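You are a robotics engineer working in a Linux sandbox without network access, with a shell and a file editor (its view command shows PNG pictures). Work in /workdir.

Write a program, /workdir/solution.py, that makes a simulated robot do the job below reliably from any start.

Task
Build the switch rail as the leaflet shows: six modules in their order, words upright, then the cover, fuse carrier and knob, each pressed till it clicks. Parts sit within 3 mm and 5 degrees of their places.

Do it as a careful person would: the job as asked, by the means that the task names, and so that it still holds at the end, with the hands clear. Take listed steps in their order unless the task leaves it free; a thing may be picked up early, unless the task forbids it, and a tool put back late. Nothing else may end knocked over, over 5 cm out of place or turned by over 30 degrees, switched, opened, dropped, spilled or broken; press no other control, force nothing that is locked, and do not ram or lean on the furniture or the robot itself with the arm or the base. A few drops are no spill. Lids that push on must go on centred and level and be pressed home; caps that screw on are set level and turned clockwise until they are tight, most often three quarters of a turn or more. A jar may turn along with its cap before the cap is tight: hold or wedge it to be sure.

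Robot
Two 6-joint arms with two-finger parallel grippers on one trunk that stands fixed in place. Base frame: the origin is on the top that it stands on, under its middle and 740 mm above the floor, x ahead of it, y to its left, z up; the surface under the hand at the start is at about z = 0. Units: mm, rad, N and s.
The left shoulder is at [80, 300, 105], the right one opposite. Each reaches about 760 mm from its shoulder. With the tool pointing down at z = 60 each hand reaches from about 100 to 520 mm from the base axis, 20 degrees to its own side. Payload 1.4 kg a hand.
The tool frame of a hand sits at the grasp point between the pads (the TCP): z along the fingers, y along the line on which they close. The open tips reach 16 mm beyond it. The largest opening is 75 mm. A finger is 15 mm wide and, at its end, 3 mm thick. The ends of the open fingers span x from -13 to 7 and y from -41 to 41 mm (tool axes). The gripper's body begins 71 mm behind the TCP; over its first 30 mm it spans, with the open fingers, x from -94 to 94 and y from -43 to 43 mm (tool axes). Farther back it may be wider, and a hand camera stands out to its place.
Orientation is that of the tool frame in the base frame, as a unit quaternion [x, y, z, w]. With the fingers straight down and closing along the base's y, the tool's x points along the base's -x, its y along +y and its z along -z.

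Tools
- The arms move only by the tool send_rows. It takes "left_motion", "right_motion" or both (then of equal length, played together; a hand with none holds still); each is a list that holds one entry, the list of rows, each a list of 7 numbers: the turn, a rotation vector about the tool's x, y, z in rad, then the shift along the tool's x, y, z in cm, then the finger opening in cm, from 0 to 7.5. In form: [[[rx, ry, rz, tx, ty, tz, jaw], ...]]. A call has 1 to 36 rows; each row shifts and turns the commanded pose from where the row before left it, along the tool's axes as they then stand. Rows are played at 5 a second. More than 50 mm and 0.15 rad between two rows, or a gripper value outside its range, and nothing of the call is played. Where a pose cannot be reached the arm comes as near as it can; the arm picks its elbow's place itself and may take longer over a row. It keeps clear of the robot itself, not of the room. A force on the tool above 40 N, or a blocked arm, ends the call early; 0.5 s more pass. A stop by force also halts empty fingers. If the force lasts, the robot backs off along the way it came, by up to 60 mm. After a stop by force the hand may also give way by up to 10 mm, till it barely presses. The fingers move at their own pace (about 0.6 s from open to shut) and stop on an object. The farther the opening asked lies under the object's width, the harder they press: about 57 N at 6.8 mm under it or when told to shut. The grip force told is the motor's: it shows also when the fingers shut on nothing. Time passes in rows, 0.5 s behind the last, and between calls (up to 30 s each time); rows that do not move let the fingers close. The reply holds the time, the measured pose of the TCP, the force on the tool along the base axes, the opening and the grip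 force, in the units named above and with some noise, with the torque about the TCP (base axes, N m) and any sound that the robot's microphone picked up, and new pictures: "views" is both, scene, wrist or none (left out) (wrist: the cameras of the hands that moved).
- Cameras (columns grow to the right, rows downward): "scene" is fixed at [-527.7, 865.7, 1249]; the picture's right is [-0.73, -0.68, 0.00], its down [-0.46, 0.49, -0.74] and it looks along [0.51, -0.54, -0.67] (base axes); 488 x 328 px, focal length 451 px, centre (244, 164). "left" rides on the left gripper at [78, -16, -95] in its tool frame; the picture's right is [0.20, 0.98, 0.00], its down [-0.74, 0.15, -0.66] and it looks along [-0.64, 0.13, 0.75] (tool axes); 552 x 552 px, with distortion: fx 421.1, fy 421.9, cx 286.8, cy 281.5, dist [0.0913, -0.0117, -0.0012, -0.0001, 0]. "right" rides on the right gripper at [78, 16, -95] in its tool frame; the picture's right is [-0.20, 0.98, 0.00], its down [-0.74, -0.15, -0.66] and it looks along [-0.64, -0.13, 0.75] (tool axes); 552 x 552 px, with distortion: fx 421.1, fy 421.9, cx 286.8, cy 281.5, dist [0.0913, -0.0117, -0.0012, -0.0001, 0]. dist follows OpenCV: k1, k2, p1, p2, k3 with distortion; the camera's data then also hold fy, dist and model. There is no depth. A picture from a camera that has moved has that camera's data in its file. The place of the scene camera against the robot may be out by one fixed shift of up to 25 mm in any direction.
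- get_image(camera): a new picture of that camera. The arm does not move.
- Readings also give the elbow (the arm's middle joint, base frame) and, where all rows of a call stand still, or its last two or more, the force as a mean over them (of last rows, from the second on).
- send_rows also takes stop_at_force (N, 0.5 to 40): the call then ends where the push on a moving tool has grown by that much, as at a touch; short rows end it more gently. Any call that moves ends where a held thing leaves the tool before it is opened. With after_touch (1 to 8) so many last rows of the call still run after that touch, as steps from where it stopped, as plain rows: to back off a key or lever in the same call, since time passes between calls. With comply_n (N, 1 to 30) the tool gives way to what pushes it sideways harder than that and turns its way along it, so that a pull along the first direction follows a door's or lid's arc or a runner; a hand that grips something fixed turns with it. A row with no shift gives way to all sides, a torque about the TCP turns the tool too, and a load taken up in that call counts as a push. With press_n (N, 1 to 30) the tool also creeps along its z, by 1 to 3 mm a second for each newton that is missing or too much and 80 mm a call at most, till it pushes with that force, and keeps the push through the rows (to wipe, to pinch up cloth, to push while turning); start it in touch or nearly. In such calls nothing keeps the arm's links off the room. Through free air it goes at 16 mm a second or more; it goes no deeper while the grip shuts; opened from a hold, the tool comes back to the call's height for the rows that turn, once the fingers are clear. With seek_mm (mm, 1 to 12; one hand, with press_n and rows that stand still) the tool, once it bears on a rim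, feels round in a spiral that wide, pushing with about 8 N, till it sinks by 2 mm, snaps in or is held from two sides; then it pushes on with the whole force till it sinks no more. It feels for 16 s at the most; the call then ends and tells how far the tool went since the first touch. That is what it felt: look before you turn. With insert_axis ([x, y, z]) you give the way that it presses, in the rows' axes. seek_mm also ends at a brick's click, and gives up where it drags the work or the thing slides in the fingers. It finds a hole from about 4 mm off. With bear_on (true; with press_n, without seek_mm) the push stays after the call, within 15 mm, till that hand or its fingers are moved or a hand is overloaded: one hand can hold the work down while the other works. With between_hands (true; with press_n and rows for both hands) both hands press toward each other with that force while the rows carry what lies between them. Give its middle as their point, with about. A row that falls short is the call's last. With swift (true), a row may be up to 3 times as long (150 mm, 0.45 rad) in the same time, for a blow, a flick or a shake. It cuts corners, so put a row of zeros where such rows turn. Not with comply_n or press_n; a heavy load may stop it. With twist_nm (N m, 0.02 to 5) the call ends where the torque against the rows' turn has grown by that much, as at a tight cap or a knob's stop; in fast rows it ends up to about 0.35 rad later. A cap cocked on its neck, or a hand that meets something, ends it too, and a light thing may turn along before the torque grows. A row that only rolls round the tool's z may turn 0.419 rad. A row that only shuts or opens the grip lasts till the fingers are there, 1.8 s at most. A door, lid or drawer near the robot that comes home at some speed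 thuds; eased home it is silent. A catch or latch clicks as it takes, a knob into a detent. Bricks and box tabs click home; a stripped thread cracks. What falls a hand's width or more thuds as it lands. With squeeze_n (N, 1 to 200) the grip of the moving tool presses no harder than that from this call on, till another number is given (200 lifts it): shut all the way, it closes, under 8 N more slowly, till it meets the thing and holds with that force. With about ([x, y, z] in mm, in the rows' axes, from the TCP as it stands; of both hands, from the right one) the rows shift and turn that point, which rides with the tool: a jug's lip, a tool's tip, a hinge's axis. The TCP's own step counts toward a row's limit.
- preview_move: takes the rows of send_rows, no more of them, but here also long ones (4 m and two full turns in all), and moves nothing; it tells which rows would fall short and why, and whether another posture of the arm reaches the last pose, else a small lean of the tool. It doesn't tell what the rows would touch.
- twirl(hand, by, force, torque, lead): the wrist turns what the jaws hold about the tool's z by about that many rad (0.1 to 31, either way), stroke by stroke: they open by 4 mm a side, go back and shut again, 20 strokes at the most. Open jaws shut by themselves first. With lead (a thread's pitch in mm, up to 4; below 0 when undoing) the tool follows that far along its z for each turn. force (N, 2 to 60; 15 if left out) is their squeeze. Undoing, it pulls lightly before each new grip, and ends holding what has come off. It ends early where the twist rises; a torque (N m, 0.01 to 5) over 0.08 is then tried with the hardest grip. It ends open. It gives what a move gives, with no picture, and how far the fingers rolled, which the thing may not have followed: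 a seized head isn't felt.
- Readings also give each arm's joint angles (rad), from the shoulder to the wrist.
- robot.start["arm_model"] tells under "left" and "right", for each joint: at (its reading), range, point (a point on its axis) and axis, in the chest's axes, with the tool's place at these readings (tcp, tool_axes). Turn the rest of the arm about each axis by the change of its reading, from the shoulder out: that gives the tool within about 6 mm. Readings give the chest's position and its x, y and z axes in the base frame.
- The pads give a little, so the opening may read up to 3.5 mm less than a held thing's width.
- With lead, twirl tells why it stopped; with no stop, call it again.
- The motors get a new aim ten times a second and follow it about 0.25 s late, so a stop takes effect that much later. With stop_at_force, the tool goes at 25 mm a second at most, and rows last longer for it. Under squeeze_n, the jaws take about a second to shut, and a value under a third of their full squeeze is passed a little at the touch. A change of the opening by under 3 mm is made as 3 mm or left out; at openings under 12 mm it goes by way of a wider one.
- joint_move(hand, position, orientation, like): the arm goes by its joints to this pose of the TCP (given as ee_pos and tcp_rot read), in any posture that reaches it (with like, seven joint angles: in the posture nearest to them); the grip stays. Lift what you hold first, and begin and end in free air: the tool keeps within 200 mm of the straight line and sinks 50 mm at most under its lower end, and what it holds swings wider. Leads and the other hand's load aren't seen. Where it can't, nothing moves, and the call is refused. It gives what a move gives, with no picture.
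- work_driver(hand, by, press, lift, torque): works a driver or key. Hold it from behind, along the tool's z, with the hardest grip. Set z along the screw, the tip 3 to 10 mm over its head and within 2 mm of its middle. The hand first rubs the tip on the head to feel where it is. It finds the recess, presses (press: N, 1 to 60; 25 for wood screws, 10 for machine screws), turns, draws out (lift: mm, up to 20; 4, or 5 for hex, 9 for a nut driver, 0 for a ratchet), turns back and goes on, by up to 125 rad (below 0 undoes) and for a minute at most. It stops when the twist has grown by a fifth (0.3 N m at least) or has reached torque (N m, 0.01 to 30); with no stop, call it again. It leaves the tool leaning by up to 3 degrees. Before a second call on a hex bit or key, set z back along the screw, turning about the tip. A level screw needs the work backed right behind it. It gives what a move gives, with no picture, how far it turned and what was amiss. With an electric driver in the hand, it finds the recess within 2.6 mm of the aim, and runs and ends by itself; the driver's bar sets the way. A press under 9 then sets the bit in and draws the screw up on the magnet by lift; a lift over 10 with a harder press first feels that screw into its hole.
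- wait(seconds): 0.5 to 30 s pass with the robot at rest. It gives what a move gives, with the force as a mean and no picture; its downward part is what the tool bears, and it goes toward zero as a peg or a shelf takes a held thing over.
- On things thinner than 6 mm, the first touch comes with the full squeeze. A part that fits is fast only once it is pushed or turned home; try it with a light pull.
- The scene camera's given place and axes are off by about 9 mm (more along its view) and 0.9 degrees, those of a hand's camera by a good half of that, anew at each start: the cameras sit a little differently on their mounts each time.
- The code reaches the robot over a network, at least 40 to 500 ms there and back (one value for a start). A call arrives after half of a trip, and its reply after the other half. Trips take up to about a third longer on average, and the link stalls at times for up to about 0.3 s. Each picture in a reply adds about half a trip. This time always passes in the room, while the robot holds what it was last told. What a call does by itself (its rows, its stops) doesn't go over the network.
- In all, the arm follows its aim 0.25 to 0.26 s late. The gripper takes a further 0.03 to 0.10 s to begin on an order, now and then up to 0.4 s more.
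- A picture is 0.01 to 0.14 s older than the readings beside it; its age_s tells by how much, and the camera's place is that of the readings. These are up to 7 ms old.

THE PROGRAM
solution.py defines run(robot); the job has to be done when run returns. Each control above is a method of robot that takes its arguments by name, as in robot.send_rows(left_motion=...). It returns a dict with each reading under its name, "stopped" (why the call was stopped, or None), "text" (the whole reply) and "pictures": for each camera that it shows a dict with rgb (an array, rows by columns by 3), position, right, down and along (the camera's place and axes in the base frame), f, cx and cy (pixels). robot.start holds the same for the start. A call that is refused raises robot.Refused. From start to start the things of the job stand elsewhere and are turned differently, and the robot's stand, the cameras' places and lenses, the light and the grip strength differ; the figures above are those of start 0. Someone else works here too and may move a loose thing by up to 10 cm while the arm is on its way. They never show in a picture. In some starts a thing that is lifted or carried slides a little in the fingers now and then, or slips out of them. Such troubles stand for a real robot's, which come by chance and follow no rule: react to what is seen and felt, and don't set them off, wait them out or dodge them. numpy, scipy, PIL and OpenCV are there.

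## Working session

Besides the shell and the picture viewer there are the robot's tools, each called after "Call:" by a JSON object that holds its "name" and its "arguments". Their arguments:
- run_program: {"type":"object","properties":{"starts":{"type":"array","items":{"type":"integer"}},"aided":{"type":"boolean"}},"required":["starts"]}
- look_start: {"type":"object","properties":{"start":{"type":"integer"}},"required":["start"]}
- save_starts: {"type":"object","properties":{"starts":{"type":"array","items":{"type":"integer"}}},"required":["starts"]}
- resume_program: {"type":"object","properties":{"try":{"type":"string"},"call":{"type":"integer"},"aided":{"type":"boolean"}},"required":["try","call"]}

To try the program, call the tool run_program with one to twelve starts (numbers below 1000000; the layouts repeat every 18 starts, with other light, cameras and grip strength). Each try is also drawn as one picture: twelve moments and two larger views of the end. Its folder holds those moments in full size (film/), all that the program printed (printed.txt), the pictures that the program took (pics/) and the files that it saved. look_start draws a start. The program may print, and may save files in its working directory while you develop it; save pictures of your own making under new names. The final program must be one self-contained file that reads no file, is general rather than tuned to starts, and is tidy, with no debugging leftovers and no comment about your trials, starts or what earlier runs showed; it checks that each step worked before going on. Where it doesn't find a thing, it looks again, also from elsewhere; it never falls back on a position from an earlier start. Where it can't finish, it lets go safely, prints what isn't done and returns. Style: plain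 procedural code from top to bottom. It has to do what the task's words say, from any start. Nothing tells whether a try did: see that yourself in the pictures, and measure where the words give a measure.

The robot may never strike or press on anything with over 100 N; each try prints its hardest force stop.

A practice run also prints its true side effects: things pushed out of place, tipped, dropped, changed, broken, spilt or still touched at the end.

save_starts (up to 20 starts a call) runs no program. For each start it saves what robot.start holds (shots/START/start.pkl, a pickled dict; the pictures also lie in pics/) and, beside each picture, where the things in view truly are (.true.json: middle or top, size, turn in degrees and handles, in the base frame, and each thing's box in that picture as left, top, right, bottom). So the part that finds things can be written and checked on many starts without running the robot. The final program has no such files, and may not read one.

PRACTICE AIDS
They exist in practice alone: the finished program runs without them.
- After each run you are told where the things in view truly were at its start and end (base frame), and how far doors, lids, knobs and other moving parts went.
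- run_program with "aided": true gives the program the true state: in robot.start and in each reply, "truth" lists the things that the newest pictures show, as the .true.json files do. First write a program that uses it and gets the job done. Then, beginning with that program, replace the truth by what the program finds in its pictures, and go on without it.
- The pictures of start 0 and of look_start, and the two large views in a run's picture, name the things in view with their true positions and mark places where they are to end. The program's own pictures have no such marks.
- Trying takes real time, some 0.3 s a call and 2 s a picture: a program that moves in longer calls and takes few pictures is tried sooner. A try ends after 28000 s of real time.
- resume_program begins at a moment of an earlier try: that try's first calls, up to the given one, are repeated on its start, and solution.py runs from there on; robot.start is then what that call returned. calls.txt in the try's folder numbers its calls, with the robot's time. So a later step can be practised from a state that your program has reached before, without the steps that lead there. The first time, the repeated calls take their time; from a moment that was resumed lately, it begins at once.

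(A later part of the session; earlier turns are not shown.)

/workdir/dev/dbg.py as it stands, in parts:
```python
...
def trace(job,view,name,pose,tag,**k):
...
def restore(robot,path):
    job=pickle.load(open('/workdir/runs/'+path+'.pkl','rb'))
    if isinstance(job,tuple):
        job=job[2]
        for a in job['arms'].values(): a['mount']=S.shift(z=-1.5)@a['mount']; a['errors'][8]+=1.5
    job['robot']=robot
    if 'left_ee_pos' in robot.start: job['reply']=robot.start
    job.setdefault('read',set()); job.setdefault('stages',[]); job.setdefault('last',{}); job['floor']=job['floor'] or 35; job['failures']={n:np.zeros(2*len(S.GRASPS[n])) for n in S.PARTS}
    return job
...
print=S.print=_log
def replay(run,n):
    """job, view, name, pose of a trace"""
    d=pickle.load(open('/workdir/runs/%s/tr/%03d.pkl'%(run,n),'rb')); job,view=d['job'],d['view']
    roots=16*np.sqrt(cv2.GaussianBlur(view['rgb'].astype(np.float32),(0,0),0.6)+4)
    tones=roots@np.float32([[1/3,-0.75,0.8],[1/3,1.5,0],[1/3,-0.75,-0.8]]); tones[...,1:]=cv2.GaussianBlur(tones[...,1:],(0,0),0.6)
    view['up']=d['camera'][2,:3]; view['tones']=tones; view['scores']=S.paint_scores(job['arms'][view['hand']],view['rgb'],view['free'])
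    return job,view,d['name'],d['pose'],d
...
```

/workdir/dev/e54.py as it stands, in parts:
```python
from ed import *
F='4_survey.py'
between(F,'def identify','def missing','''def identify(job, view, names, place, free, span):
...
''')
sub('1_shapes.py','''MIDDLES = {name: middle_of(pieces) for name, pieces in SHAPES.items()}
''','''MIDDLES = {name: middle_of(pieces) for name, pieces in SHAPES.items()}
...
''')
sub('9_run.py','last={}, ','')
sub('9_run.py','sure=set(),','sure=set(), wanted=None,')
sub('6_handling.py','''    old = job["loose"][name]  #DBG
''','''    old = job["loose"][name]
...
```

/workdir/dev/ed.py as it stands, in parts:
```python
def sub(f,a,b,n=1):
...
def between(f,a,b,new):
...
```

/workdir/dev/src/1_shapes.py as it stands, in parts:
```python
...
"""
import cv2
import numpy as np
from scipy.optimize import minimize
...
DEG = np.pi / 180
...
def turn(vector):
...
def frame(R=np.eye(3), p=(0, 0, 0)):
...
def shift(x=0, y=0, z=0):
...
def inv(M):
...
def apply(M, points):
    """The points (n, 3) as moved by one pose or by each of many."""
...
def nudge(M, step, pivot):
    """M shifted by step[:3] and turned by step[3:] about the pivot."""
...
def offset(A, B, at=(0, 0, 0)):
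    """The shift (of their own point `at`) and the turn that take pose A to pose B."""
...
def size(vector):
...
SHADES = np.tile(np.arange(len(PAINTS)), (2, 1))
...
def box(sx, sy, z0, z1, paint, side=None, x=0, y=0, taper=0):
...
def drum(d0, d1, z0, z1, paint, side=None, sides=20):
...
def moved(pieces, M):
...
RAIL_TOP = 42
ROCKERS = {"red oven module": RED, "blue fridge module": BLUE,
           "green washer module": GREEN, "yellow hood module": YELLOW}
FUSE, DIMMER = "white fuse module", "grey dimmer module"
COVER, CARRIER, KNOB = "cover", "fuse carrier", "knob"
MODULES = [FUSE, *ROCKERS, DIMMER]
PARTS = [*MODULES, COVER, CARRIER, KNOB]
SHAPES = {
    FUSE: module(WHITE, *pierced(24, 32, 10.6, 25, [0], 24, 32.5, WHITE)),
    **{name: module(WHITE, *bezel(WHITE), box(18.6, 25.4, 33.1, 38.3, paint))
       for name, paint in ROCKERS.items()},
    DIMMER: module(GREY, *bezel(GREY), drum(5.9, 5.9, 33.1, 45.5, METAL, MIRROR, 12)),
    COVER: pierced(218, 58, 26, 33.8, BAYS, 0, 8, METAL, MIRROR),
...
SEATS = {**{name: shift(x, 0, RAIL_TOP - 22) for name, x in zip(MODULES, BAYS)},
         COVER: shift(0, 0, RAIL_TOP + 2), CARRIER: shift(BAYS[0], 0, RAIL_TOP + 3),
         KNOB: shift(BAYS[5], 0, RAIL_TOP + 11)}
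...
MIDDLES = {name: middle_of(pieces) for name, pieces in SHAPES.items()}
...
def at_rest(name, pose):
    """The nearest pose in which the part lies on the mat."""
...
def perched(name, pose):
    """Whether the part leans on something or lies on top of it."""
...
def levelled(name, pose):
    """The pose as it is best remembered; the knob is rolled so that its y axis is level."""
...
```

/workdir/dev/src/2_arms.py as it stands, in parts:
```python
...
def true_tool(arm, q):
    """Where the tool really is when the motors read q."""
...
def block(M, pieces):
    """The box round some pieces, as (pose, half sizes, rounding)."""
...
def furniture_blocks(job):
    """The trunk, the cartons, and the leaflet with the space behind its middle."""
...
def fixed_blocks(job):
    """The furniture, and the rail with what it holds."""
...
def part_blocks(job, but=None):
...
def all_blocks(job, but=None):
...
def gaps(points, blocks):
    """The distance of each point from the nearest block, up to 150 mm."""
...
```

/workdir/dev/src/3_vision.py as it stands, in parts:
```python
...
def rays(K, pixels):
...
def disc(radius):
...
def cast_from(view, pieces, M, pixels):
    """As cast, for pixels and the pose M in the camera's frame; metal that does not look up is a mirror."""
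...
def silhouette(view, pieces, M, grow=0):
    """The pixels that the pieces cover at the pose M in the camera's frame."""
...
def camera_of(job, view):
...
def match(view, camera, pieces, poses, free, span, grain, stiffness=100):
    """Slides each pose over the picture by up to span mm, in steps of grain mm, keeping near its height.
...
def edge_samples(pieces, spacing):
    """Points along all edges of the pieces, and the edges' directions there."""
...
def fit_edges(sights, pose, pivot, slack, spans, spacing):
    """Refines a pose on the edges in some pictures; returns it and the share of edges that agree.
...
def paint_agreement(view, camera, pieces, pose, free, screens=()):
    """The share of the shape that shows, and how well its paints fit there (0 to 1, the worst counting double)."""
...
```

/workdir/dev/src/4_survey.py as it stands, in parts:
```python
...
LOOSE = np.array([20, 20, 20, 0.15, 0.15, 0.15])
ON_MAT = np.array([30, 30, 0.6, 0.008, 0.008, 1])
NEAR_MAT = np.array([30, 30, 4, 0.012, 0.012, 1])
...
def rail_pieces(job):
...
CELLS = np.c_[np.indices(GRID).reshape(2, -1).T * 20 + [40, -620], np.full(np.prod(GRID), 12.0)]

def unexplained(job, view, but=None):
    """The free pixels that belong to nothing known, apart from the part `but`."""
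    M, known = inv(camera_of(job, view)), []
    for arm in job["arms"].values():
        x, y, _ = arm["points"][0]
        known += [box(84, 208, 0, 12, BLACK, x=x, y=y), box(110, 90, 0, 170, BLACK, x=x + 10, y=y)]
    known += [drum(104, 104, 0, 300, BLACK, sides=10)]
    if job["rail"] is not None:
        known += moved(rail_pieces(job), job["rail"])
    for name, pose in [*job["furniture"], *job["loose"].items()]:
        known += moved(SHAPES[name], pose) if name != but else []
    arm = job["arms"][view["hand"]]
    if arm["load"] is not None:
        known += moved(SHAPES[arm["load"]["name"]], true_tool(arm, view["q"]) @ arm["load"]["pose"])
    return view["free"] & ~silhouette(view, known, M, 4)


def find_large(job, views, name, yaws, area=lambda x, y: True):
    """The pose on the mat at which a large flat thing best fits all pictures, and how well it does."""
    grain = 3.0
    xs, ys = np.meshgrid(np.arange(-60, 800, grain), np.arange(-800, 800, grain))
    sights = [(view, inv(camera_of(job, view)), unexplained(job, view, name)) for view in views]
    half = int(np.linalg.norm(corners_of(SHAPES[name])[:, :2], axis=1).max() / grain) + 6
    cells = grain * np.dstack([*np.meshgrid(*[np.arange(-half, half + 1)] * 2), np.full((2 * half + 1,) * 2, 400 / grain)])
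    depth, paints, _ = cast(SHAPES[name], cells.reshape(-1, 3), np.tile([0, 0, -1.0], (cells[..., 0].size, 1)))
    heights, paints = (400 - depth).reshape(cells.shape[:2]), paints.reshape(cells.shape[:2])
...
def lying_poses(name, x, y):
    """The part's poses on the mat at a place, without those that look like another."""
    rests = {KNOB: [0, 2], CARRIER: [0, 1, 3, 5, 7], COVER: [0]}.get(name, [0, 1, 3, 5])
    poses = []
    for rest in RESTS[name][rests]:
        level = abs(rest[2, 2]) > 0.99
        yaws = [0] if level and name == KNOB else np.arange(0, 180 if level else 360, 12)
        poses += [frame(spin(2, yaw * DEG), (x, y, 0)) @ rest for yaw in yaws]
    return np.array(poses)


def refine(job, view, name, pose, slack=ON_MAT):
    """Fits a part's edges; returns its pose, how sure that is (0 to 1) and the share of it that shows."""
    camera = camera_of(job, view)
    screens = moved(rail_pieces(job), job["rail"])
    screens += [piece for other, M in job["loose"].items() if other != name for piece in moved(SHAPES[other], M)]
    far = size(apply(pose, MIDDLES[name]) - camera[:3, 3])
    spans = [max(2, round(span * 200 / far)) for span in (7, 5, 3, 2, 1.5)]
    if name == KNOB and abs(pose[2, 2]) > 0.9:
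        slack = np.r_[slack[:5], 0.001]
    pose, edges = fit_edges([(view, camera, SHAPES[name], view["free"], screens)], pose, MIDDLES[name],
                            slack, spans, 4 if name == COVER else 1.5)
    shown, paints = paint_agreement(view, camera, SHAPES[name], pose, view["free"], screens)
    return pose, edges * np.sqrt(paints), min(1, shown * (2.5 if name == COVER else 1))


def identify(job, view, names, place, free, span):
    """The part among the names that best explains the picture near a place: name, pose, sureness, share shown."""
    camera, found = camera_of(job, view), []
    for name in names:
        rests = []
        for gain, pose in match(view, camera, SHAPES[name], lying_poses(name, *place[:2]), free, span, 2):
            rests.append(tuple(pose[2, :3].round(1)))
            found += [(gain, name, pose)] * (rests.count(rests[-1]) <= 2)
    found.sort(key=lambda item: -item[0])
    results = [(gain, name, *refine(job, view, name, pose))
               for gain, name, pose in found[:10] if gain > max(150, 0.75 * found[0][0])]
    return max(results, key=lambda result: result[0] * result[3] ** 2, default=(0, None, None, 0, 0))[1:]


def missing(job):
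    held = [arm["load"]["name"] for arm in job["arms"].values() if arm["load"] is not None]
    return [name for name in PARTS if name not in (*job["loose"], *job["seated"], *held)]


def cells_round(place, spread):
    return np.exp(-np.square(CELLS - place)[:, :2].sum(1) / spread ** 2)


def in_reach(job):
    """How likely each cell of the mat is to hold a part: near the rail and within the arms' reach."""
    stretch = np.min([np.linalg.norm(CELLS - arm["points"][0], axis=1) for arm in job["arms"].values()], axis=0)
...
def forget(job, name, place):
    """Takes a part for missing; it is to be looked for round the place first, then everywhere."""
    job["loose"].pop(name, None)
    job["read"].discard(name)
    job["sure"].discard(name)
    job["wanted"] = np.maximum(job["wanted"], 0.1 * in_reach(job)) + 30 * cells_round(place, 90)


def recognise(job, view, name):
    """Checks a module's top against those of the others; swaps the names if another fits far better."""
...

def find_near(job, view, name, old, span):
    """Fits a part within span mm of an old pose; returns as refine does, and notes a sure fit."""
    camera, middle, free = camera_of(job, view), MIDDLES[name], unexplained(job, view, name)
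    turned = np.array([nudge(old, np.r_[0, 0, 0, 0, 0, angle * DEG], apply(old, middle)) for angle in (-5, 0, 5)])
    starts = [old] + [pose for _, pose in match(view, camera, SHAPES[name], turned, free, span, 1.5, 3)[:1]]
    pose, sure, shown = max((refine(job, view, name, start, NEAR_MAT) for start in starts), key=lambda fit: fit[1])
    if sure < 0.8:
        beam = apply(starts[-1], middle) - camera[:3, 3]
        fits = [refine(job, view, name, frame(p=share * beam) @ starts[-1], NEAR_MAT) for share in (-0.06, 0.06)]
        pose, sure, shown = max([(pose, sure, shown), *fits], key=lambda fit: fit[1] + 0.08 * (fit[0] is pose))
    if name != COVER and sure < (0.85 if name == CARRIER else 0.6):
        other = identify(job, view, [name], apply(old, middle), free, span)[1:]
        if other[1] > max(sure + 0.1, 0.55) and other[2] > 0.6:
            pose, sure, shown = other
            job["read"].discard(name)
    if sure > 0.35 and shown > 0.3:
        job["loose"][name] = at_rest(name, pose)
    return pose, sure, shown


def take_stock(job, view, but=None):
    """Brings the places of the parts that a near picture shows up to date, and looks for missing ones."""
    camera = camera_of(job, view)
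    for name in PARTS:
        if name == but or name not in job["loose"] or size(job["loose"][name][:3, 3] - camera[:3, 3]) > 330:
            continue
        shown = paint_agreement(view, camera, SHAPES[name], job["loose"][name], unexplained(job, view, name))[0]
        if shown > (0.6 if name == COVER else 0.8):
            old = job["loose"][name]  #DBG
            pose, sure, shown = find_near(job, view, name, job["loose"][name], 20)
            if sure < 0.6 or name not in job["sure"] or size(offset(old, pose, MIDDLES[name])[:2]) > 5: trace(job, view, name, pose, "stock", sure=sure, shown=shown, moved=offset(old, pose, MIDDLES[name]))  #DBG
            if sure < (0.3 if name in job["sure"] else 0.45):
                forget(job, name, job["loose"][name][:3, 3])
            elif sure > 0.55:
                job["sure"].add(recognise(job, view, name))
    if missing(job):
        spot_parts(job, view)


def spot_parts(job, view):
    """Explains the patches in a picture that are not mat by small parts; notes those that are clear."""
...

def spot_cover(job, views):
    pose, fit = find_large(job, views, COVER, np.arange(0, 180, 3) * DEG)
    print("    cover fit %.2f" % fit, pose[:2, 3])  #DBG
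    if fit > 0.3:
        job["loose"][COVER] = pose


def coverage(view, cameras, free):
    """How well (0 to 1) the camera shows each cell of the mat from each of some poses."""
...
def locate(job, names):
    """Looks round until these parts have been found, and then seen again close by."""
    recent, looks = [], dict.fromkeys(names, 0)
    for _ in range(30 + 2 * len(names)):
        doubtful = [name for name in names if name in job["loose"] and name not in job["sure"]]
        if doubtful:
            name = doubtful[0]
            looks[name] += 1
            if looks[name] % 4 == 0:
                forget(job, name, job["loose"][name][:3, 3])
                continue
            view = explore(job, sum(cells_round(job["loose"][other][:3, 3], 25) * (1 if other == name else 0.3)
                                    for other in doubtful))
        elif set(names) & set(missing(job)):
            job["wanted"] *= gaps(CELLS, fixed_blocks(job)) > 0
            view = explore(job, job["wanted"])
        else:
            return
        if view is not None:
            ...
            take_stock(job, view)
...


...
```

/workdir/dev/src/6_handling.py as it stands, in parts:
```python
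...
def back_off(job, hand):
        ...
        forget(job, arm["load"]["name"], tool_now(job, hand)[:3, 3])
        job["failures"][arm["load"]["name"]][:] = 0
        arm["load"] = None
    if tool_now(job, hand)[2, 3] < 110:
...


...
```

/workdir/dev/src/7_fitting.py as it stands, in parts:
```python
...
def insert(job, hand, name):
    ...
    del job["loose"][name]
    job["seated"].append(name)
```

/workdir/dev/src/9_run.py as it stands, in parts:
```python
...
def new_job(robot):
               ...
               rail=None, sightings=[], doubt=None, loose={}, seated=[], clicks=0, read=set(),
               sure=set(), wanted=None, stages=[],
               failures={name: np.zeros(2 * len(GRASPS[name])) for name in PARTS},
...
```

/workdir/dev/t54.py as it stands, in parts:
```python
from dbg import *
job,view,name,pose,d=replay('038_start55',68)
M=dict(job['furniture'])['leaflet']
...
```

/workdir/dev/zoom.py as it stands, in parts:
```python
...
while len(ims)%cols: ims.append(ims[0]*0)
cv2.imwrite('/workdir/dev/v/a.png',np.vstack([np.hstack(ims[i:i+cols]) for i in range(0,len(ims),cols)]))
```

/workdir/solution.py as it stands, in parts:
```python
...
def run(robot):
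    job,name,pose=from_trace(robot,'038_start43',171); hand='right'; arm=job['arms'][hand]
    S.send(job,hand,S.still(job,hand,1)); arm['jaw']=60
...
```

```bash
cd /workdir/dev; python3 - <<'E'
from ed import *
between('4_survey.py','def unexplained(','def find_large','''def known_pieces(job, view, but=None):
    """The pieces of everything that has been found, apart from the part `but`."""
    known = [drum(104, 104, 0, 120, BLACK, sides=10)]
    for arm in job["arms"].values():
        x, y, _ = arm["points"][0]
        known += [box(84, 208, 0, 10, BLACK, x=x, y=y), box(110, 90, 0, 170, BLACK, x=x + 10, y=y)]
    if job["rail"] is not None:
        known += moved(rail_pieces(job), job["rail"])
    for name, pose in [*job["furniture"], *job["loose"].items()]:
        known += moved(SHAPES[name], pose) if name != but else []
    arm = job["arms"][view["hand"]]
    if arm["load"] is not None:
        known += moved(SHAPES[arm["load"]["name"]], true_tool(arm, view["q"]) @ arm["load"]["pose"])
    return known


def unexplained(job, view, but=None):
    """The free pixels that belong to nothing known, apart from the part `but`."""
    return view["free"] & ~silhouette(view, known_pieces(job, view, but), inv(camera_of(job, view)), 4)


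def out_of_place(job, view, but=None):
    """The free pixels whose colour does not suit the low known thing there, and the depth of what is known."""
    camera, shape = camera_of(job, view), view["scores"].shape[1:]
    pixels = 2.0 * np.dstack(np.indices(shape)[::-1])
    depth, paints, _ = (a.reshape(*shape, -1) for a in cast_from(view, known_pieces(job, view, but), inv(camera), pixels))
    depth, paints, fit = depth[..., 0], paints[..., 0], np.full(shape, -4.0)
    for paint in np.unique(paints):
        score = view["scores"][[paint, *SHADES[:, paint]]].max(0)
        fit = np.maximum(fit, np.where(cv2.dilate(np.uint8(paints == paint), disc(3)), score, -4))
    heights = camera[2, 3] + np.minimum(depth, 1e4) * (rays(view["K"], pixels) @ camera[2, :3])
    odd = (fit < -2.5) & (paints != MAT) & (heights < np.where(paints == PAPER, 8, 75))
    full = lambda image: np.kron(image, np.ones((2, 2), image.dtype))
    return full(odd) & view["free"], full(depth)


''')
between('4_survey.py','def refine(','def missing(','''def refine(job, view, name, pose, slack=ON_MAT):
    """Fits a part's edges; returns its pose, how sure that is (0 to 1) and the share of it that shows."""
    camera, screens = camera_of(job, view), known_pieces(job, view, name)
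    far = size(apply(pose, MIDDLES[name]) - camera[:3, 3])
    spans = [max(2, round(span * 200 / far)) for span in (7, 5, 3, 2, 1.5)]
    if name == KNOB and abs(pose[2, 2]) > 0.9:
        slack = np.r_[slack[:5], 0.001]
    pose, edges = fit_edges([(view, camera, SHAPES[name], view["free"], screens)], pose, MIDDLES[name],
                            slack, spans, 4 if name == COVER else 1.5)
    shown, paints = paint_agreement(view, camera, SHAPES[name], pose, view["free"], screens)
    return pose, edges * np.sqrt(paints), min(1, shown * (2.5 if name == COVER else 1))


def identify(job, view, names, place, free, span):
    """The part among the names that best explains the picture near a place: name, pose, sureness, share shown."""
    camera, found = camera_of(job, view), []
    for name in names:
        rests = []
        for gain, pose in match(view, camera, SHAPES[name], lying_poses(name, *place[:2]), free, span, 2):
            rests.append(tuple(pose[2, :3].round(1)))
            found += [(gain, name, pose)] * (rests.count(rests[-1]) <= (7 if names == [KNOB] else 2))
    found.sort(key=lambda item: -item[0])
    results = [(gain, name, *refine(job, view, name, pose))
               for gain, name, pose in found[:10] if gain > max(150, 0.75 * found[0][0])]
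    return max(results, key=lambda result: result[0] * result[3] ** 2, default=(0, None, None, 0, 0))[1:]


def identify_perched(job, view, name, place, free):
    """The pose, at any tilt and height, in which a part best explains the picture near a place; as refine."""
    camera, pieces, centred = camera_of(job, view), SHAPES[name], shift(*-MIDDLES[name])
    if name == COVER:
        angles = np.stack(np.meshgrid(np.arange(0, 180, 12), [-14, 0, 14], [-55, -25, 0, 25, 55]), -1).reshape(-1, 3)
        turns, span, grain, sway = Rotation.from_euler("ZYX", angles, degrees=True), 110, 4, [8, 5, 4]
    else:
        turns, span, grain, sway = Rotation.random(150 if name == KNOB else 500, job["dice"]), 24, 2, [10] * 3
    found = match(view, camera, pieces, frame(turns.as_matrix(), place) @ centred, free, span, grain, 1)[:8]
    fits = []
    for _, pose in [item for item in found if item[0] > 150]:
        for share in (1, 0.5):
            steps = np.vstack([np.zeros(4), job["dice"].normal(0, share, (30, 4))])
            beam = apply(pose, MIDDLES[name]) - camera[:3, 3]
            poses = (frame(p=0.05 * steps[:, 3:] * beam) @ pose @ inv(centred)
                     @ frame(turn(steps[:, :3] * sway * DEG)) @ centred)
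            pose = (match(view, camera, pieces, poses, free, 4 * grain, grain, 1) or [(0, pose)])[0][1]
        fits.append(refine(job, view, name, pose, LOOSE))
    fits = [fit for fit in fits if plausible(job, name, fit[0])]
    fits += [refine(job, view, name, fit[0], LOOSE) for fit in sorted(fits, key=lambda fit: -fit[1])[:2]]
    return max(fits, key=lambda fit: fit[1] * min(1, fit[2] + 0.3), default=(None, 0, 0))


def plausible(job, name, pose):
    """Whether a part could be at the pose: above the mat, borne by something, and not inside anything."""
    points = apply(pose, edge_samples(SHAPES[name], 15)[0])
    things = furniture_blocks(job) + part_blocks(job, name)
    things += [block(job["rail"] @ SEATS[other], SHAPES[other]) for other in job["seated"]]
    borne = min(points[:, 2].min(), gaps(points, all_blocks(job, name)).min()) < 12
    return borne and points[:, 2].min() > -12 and gaps(apply(pose, MIDDLES[name]), things) > (-3 if name == COVER else 3)


''')
between('4_survey.py','def find_near(','def spot_cover','''def find_near(job, view, name, old, span):
    """Fits a part within span mm of an old pose; returns as refine does, and notes a sure fit."""
    camera, middle, free = camera_of(job, view), MIDDLES[name], unexplained(job, view, name)
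    slack = NEAR_MAT
    if perched(name, old):
        slack, free = LOOSE / 2, free | out_of_place(job, view, name)[0]
    turned = np.array([nudge(old, np.r_[0, 0, 0, 0, 0, angle * DEG], apply(old, middle)) for angle in (-5, 0, 5)])
    starts = [old] + [pose for _, pose in match(view, camera, SHAPES[name], turned, free, span, 1.5, 3)[:1]]
    fits = [refine(job, view, name, start, slack) for start in starts]
    best = lambda: max(fits, key=lambda fit: fit[1] + 0.08 * any(fit is first for first in fits[:2]))
    if best()[1] < 0.8:
        beam = apply(starts[-1], middle) - camera[:3, 3]
        fits += [refine(job, view, name, frame(p=share * beam) @ starts[-1], slack) for share in (-0.06, 0.06)]
    pose, sure, shown = best()
    if name in job["dropped"] and sure < 0.8:
        other = refine(job, view, name, pose, LOOSE)
        pose, sure, shown = other if other[1] > sure + 0.1 else (pose, sure, shown)
    searches = [lambda: identify(job, view, [name], apply(old, middle), free, span)[1:]] * (name != COVER)
    searches += [lambda: identify_perched(job, view, name, apply(old, middle), free)] * (name in job["dropped"])
    for search in searches:
        if sure < (0.85 if name == CARRIER else 0.6):
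            other = search()
            if other[1] > max(sure + 0.1, 0.55) and other[2] > 0.6:
                pose, sure, shown = other
                job["read"].discard(name)
    if sure > 0.35 and shown > 0.3:
        job["loose"][name] = levelled(name, pose) if name in job["dropped"] else at_rest(name, pose)
    return pose, sure, shown


def take_stock(job, view, but=None):
    """Brings the places of the parts that a near picture shows up to date, and looks for missing ones."""
    camera = camera_of(job, view)
    for name in PARTS:
        if name == but or name not in job["loose"] or size(job["loose"][name][:3, 3] - camera[:3, 3]) > 330:
            continue
        pose = job["loose"][name]
        shown = paint_agreement(view, camera, SHAPES[name], pose, view["free"], known_pieces(job, view, name))[0]
        if shown > (0.55 if name == COVER or name in job["dropped"] else 0.8):
            old = job["loose"][name]  #DBG
            pose, sure, shown = find_near(job, view, name, pose, 20)
            if sure < 0.6 or name not in job["sure"] or size(offset(old, pose, MIDDLES[name])[:2]) > 5: trace(job, view, name, pose, "stock", sure=sure, shown=shown, moved=offset(old, pose, MIDDLES[name]))  #DBG
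            if sure < (0.3 if name in job["sure"] else 0.45):
                forget(job, name, job["loose"][name][:3, 3])
            elif sure > 0.55:
                job["sure"].add(recognise(job, view, name))
    if missing(job):
        spot_parts(job, view)
    for name in job["dropped"] & {*missing(job)}:
        spot_dropped(job, view, name)


def patches_in(view, camera, odd, depth, least):
    """The places of the patches of odd pixels, the fullest first; each is cleared from odd when it has been told."""
    places = apply(camera, rays(view["K"], np.dstack(np.indices(odd.shape)[::-1])) * depth[..., None])
    odd &= (depth < 480) & (abs(places[..., 0] - 310) < 330) & (abs(places[..., 1]) < 680)
    for _ in range(12):
        fullness = cv2.GaussianBlur(odd.astype(np.float32), (0, 0), 7 * view["K"][0, 0] / camera[2, 3])
        seed = np.unravel_index(fullness.argmax(), odd.shape)
        if fullness[seed] < least:
            return
        distances = np.linalg.norm(places - places[seed], axis=2)
        yield places[seed], distances
        odd &= distances > 18


def mat_depth(view, camera):
    """For each pixel, the depth at which it sees the middle of a part on the mat, and whether it is not mat."""
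    falls = rays(view["K"], np.dstack(np.indices(view["free"].shape)[::-1])) @ camera[2, :3]
    other = cv2.resize(view["scores"][MAT].astype(np.float32), view["free"].shape[::-1]) < -2.5
    return (15 - camera[2, 3]) / np.minimum(falls, -0.01), other


def spot_parts(job, view):
    """Explains the patches in a picture that are not mat by small parts; notes those that are clear."""
    camera, free = camera_of(job, view), unexplained(job, view)
    depth, odd = mat_depth(view, camera)
    odd &= free
    job["wanted"] *= 1 - 0.85 * coverage(view, camera[None], free)[0]
    for place, distances in patches_in(view, camera, odd, depth, 0.4):
        wanted = [name for name in missing(job) if name != COVER]
        if not wanted:
            return
        around = ((distances < 40) & free)[::2, ::2]
        tints = {name: (view["scores"][paint][around] > -0.5).sum() for name, paint in ROCKERS.items()}
        names = [max(tints, key=tints.get), FUSE, DIMMER, CARRIER, KNOB]
        name, pose, sure, shown = identify(job, view, names, place, free, 20)
        label = name if name in wanted or name not in MODULES else wanted[0] if wanted[0] in MODULES else None
        if name is not None and sure > .4: trace(job, view, name, pose, "spot", sure=sure, shown=shown, at=pose[:3, 3], label=label)  #DBG
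        if label in wanted and sure > 0.5 and gaps(apply(pose, MIDDLES[name]), all_blocks(job)) > 3:
            if sure > 0.55 and shown > 0.85:
                job["loose"][label] = at_rest(label, pose)
                recognise(job, view, label)
            else:
                job["wanted"] += 20 * sure ** 4 * cells_round(pose[:3, 3], 30)
        if name is not None and sure > 0.4:
            free &= ~silhouette(view, SHAPES[name], inv(camera) @ pose, 4)
        odd &= free if sure > 0.4 else distances > 25


def spot_dropped(job, view, name):
    """Looks in a picture for a part that may have come to lie in any way, also on top of other things."""
    camera, free = camera_of(job, view), unexplained(job, view)
    (depth, odd), (clashing, known_depth) = mat_depth(view, camera), out_of_place(job, view)
    odd, free, fits = odd & free | clashing, free | clashing, []
    for place, _ in islice(patches_in(view, camera, odd, np.minimum(depth, known_depth - 15), 0.25), 3):
        fits += [identify_perched(job, view, name, place, free)]
        fits += [identify(job, view, [name], place, free, 20)[1:]] if name != COVER else []
        if max(fit[1] for fit in fits) > 0.7:
            break
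    fits = [fit for fit in fits if fit[1] > 0.4 and plausible(job, name, fit[0])]
    pose, sure, shown = max(fits, key=lambda fit: fit[1], default=(None, 0, 0))
    if fits: trace(job, view, name, pose, "hunt", sure=sure, shown=shown, at=apply(pose, MIDDLES[name]), up=pose[2, :3])  #DBG
    if sure > 0.55 and shown > 0.55:
        job["loose"][name] = levelled(name, pose)
    elif fits:
        job["wanted"] += 20 * sure ** 4 * cells_round(apply(pose, MIDDLES[name]), 30)


''')
sub('4_survey.py','30 * cells_round(place, 90)','30 * cells_round(place, 120)')
sub('4_survey.py','job["wanted"] *= gaps(CELLS, fixed_blocks(job)) > 0','job["wanted"] *= gaps(CELLS, furniture_blocks(job) if job["dropped"] else fixed_blocks(job)) > 0')
sub('4_survey.py','''        yaws = [0] if level and name == KNOB else np.arange(0, 180 if level else 360, 12)''','''        yaws = [0] if level and name == KNOB else np.arange(0, 180 if level or name == KNOB else 360, 12)''')
sub('1_shapes.py','import cv2\n','from itertools import islice\n\nimport cv2\n')
sub('9_run.py','sure=set(), wanted=None,','sure=set(), dropped=set(), wanted=None,')
sub('6_handling.py','''        job["failures"][arm["load"]["name"]][:] = 0
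''','''        job["dropped"].add(arm["load"]["name"])
        job["failures"][arm["load"]["name"]][:] = 0
''')
sub('7_fitting.py','''    job["seated"].append(name)''','''    job["seated"].append(name)
    job["dropped"].discard(name)''')
E
sed -i "s/job.setdefault('stages',\[\])/job.setdefault('stages',[]); job.setdefault('dropped',set())/" dbg.py; sed -i "s/job,view=d\['job'\],d\['view'\]/job,view=d['job'],d['view']; job.setdefault('dropped',set())/" dbg.py; ./build.sh
cat > t55.py <<'E'
from dbg import *
from builtins import print
os.chdir('/workdir/dev/v'); 
import dbg; S.print=print; dbg.print=print
for run,ns,name in (('038_start43',[171,173],S.KNOB),('040_start43',range(1,8),S.KNOB),('038_start55',[68],'blue fridge module')):
    for n in ns:
        job,view,_,pose,d=replay(run,n); job['loose'].pop(name,None); job['dropped']={name}; t=time.time()
        S.take_stock(job,view); print(run,n,job['loose'].get(name,np.eye(4))[:3,2:].T.ravel(),'%.1fs'%(time.time()-t))
E
python3 t55.py
```

```text
  1 t1138 r knob spot sure=0.45 shown=0.79 at=[352.4 -159.6 13.7] label=knob
  2 t1138 r knob hunt sure=0.81 shown=0.87 at=[358.6 -152.4 13.5] up=[-1.0 0.0 -0.0]
038_start43 171 [   1.     -0.04    0.    349.62 -152.1    13.7 ] 3.1s
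  3 t1346 l knob spot sure=0.71 shown=1 at=[350.8 -152.0 13.9] label=knob
038_start43 173 [   1.     -0.06    0.    350.77 -151.97   13.7 ] 1.0s
  4 t1143 r knob hunt sure=0.75 shown=1 at=[358.1 -152.7 12.1] up=[-1.0 -0.0 -0.0]
040_start43 1 [  -1.      0.05    0.    367.12 -153.19   13.7 ] 3.1s
  5 t1150 r knob spot sure=0.91 shown=1 at=[366.7 -152.4 13.2] label=knob
040_start43 2 [  -1.      0.02    0.    366.67 -152.42   13.7 ] 0.9s
040_start43 3 [0. 0. 1. 0. 0. 0.] 1.5s
  6 t1160 r knob hunt sure=0.62 shown=1 at=[356.0 -153.6 13.8] up=[-1.0 0.0 0.0]
040_start43 4 [  -1.      0.01    0.    365.02 -153.7    13.7 ] 4.0s
  7 t1163 r knob hunt sure=0.79 shown=1 at=[358.6 -153.3 13.2] up=[-1.0 -0.0 -0.0]
040_start43 5 [  -1.      0.02    0.    367.6  -153.48   13.7 ] 4.0s
  8 t1170 r knob spot sure=0.65 shown=1.00 at=[366.8 -151.9 13.1] label=knob
040_start43 6 [  -1.      0.01    0.    366.76 -151.95   13.7 ] 1.2s
  9 t1176 r knob hunt sure=0.70 shown=1 at=[352.5 -149.0 6.8] up=[0.9 0.4 -0.0]
040_start43 7 [  -1.     -0.      0.    361.53 -149.01   13.7 ] 2.3s
 10 t673 l blue f spot sure=0.58 shown=0.91 at=[546.7 80.2 11.1] label=blue fridge module
038_start55 68 [  0.96   0.25   0.13 546.69  80.21  10.92] 1.8s
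```

```bash
cd /workdir; ls; ls dev; wc -l dev/src/*
```

```text
dev
pics
runs
shots
solution.py
start0
__pycache__
arm.py
ba.py
ba2.py
ba3.py
bench.py
build.sh
crop.py
dbg.py
e50.py
e51.py
e52.py
e53.py
e54.py
ed.py
final.py
geo.py
hobs.pkl
hobs2.pkl
kin.py
lg.py
lib.py
mast.npy
mast.py
mast2.py
mont.py
ov.py
p1.txt
p2.txt
plan_all.txt
plan_old.txt
plot.py
prev.pkl
prevR.npy
sag.npy
sag.py
sol.py
src
src_bak_ctx6
sv.py
t1.py
t10.py
t11.py
t12.py
t13.py
t2.py
t3.py
t4.py
t40.py
t41.py
t42.py
t43.py
t44.py
t45.py
t46.py
t47.py
t48.py
t49.py
t5.py
t50.py
t51.py
t52.py
t53.py
t54.py
t55.py
t6.py
t7.py
t8.py
t9.py
tplan.py
tplan2.py
trk.py
v
wrap_full.py
x_slip.py
zoom.py
   276 dev/src/1_shapes.py
   318 dev/src/2_arms.py
   257 dev/src/3_vision.py
   585 dev/src/4_survey.py
   176 dev/src/5_plan.py
   192 dev/src/6_handling.py
   134 dev/src/7_fitting.py
    69 dev/src/9_run.py
  2007 total
```

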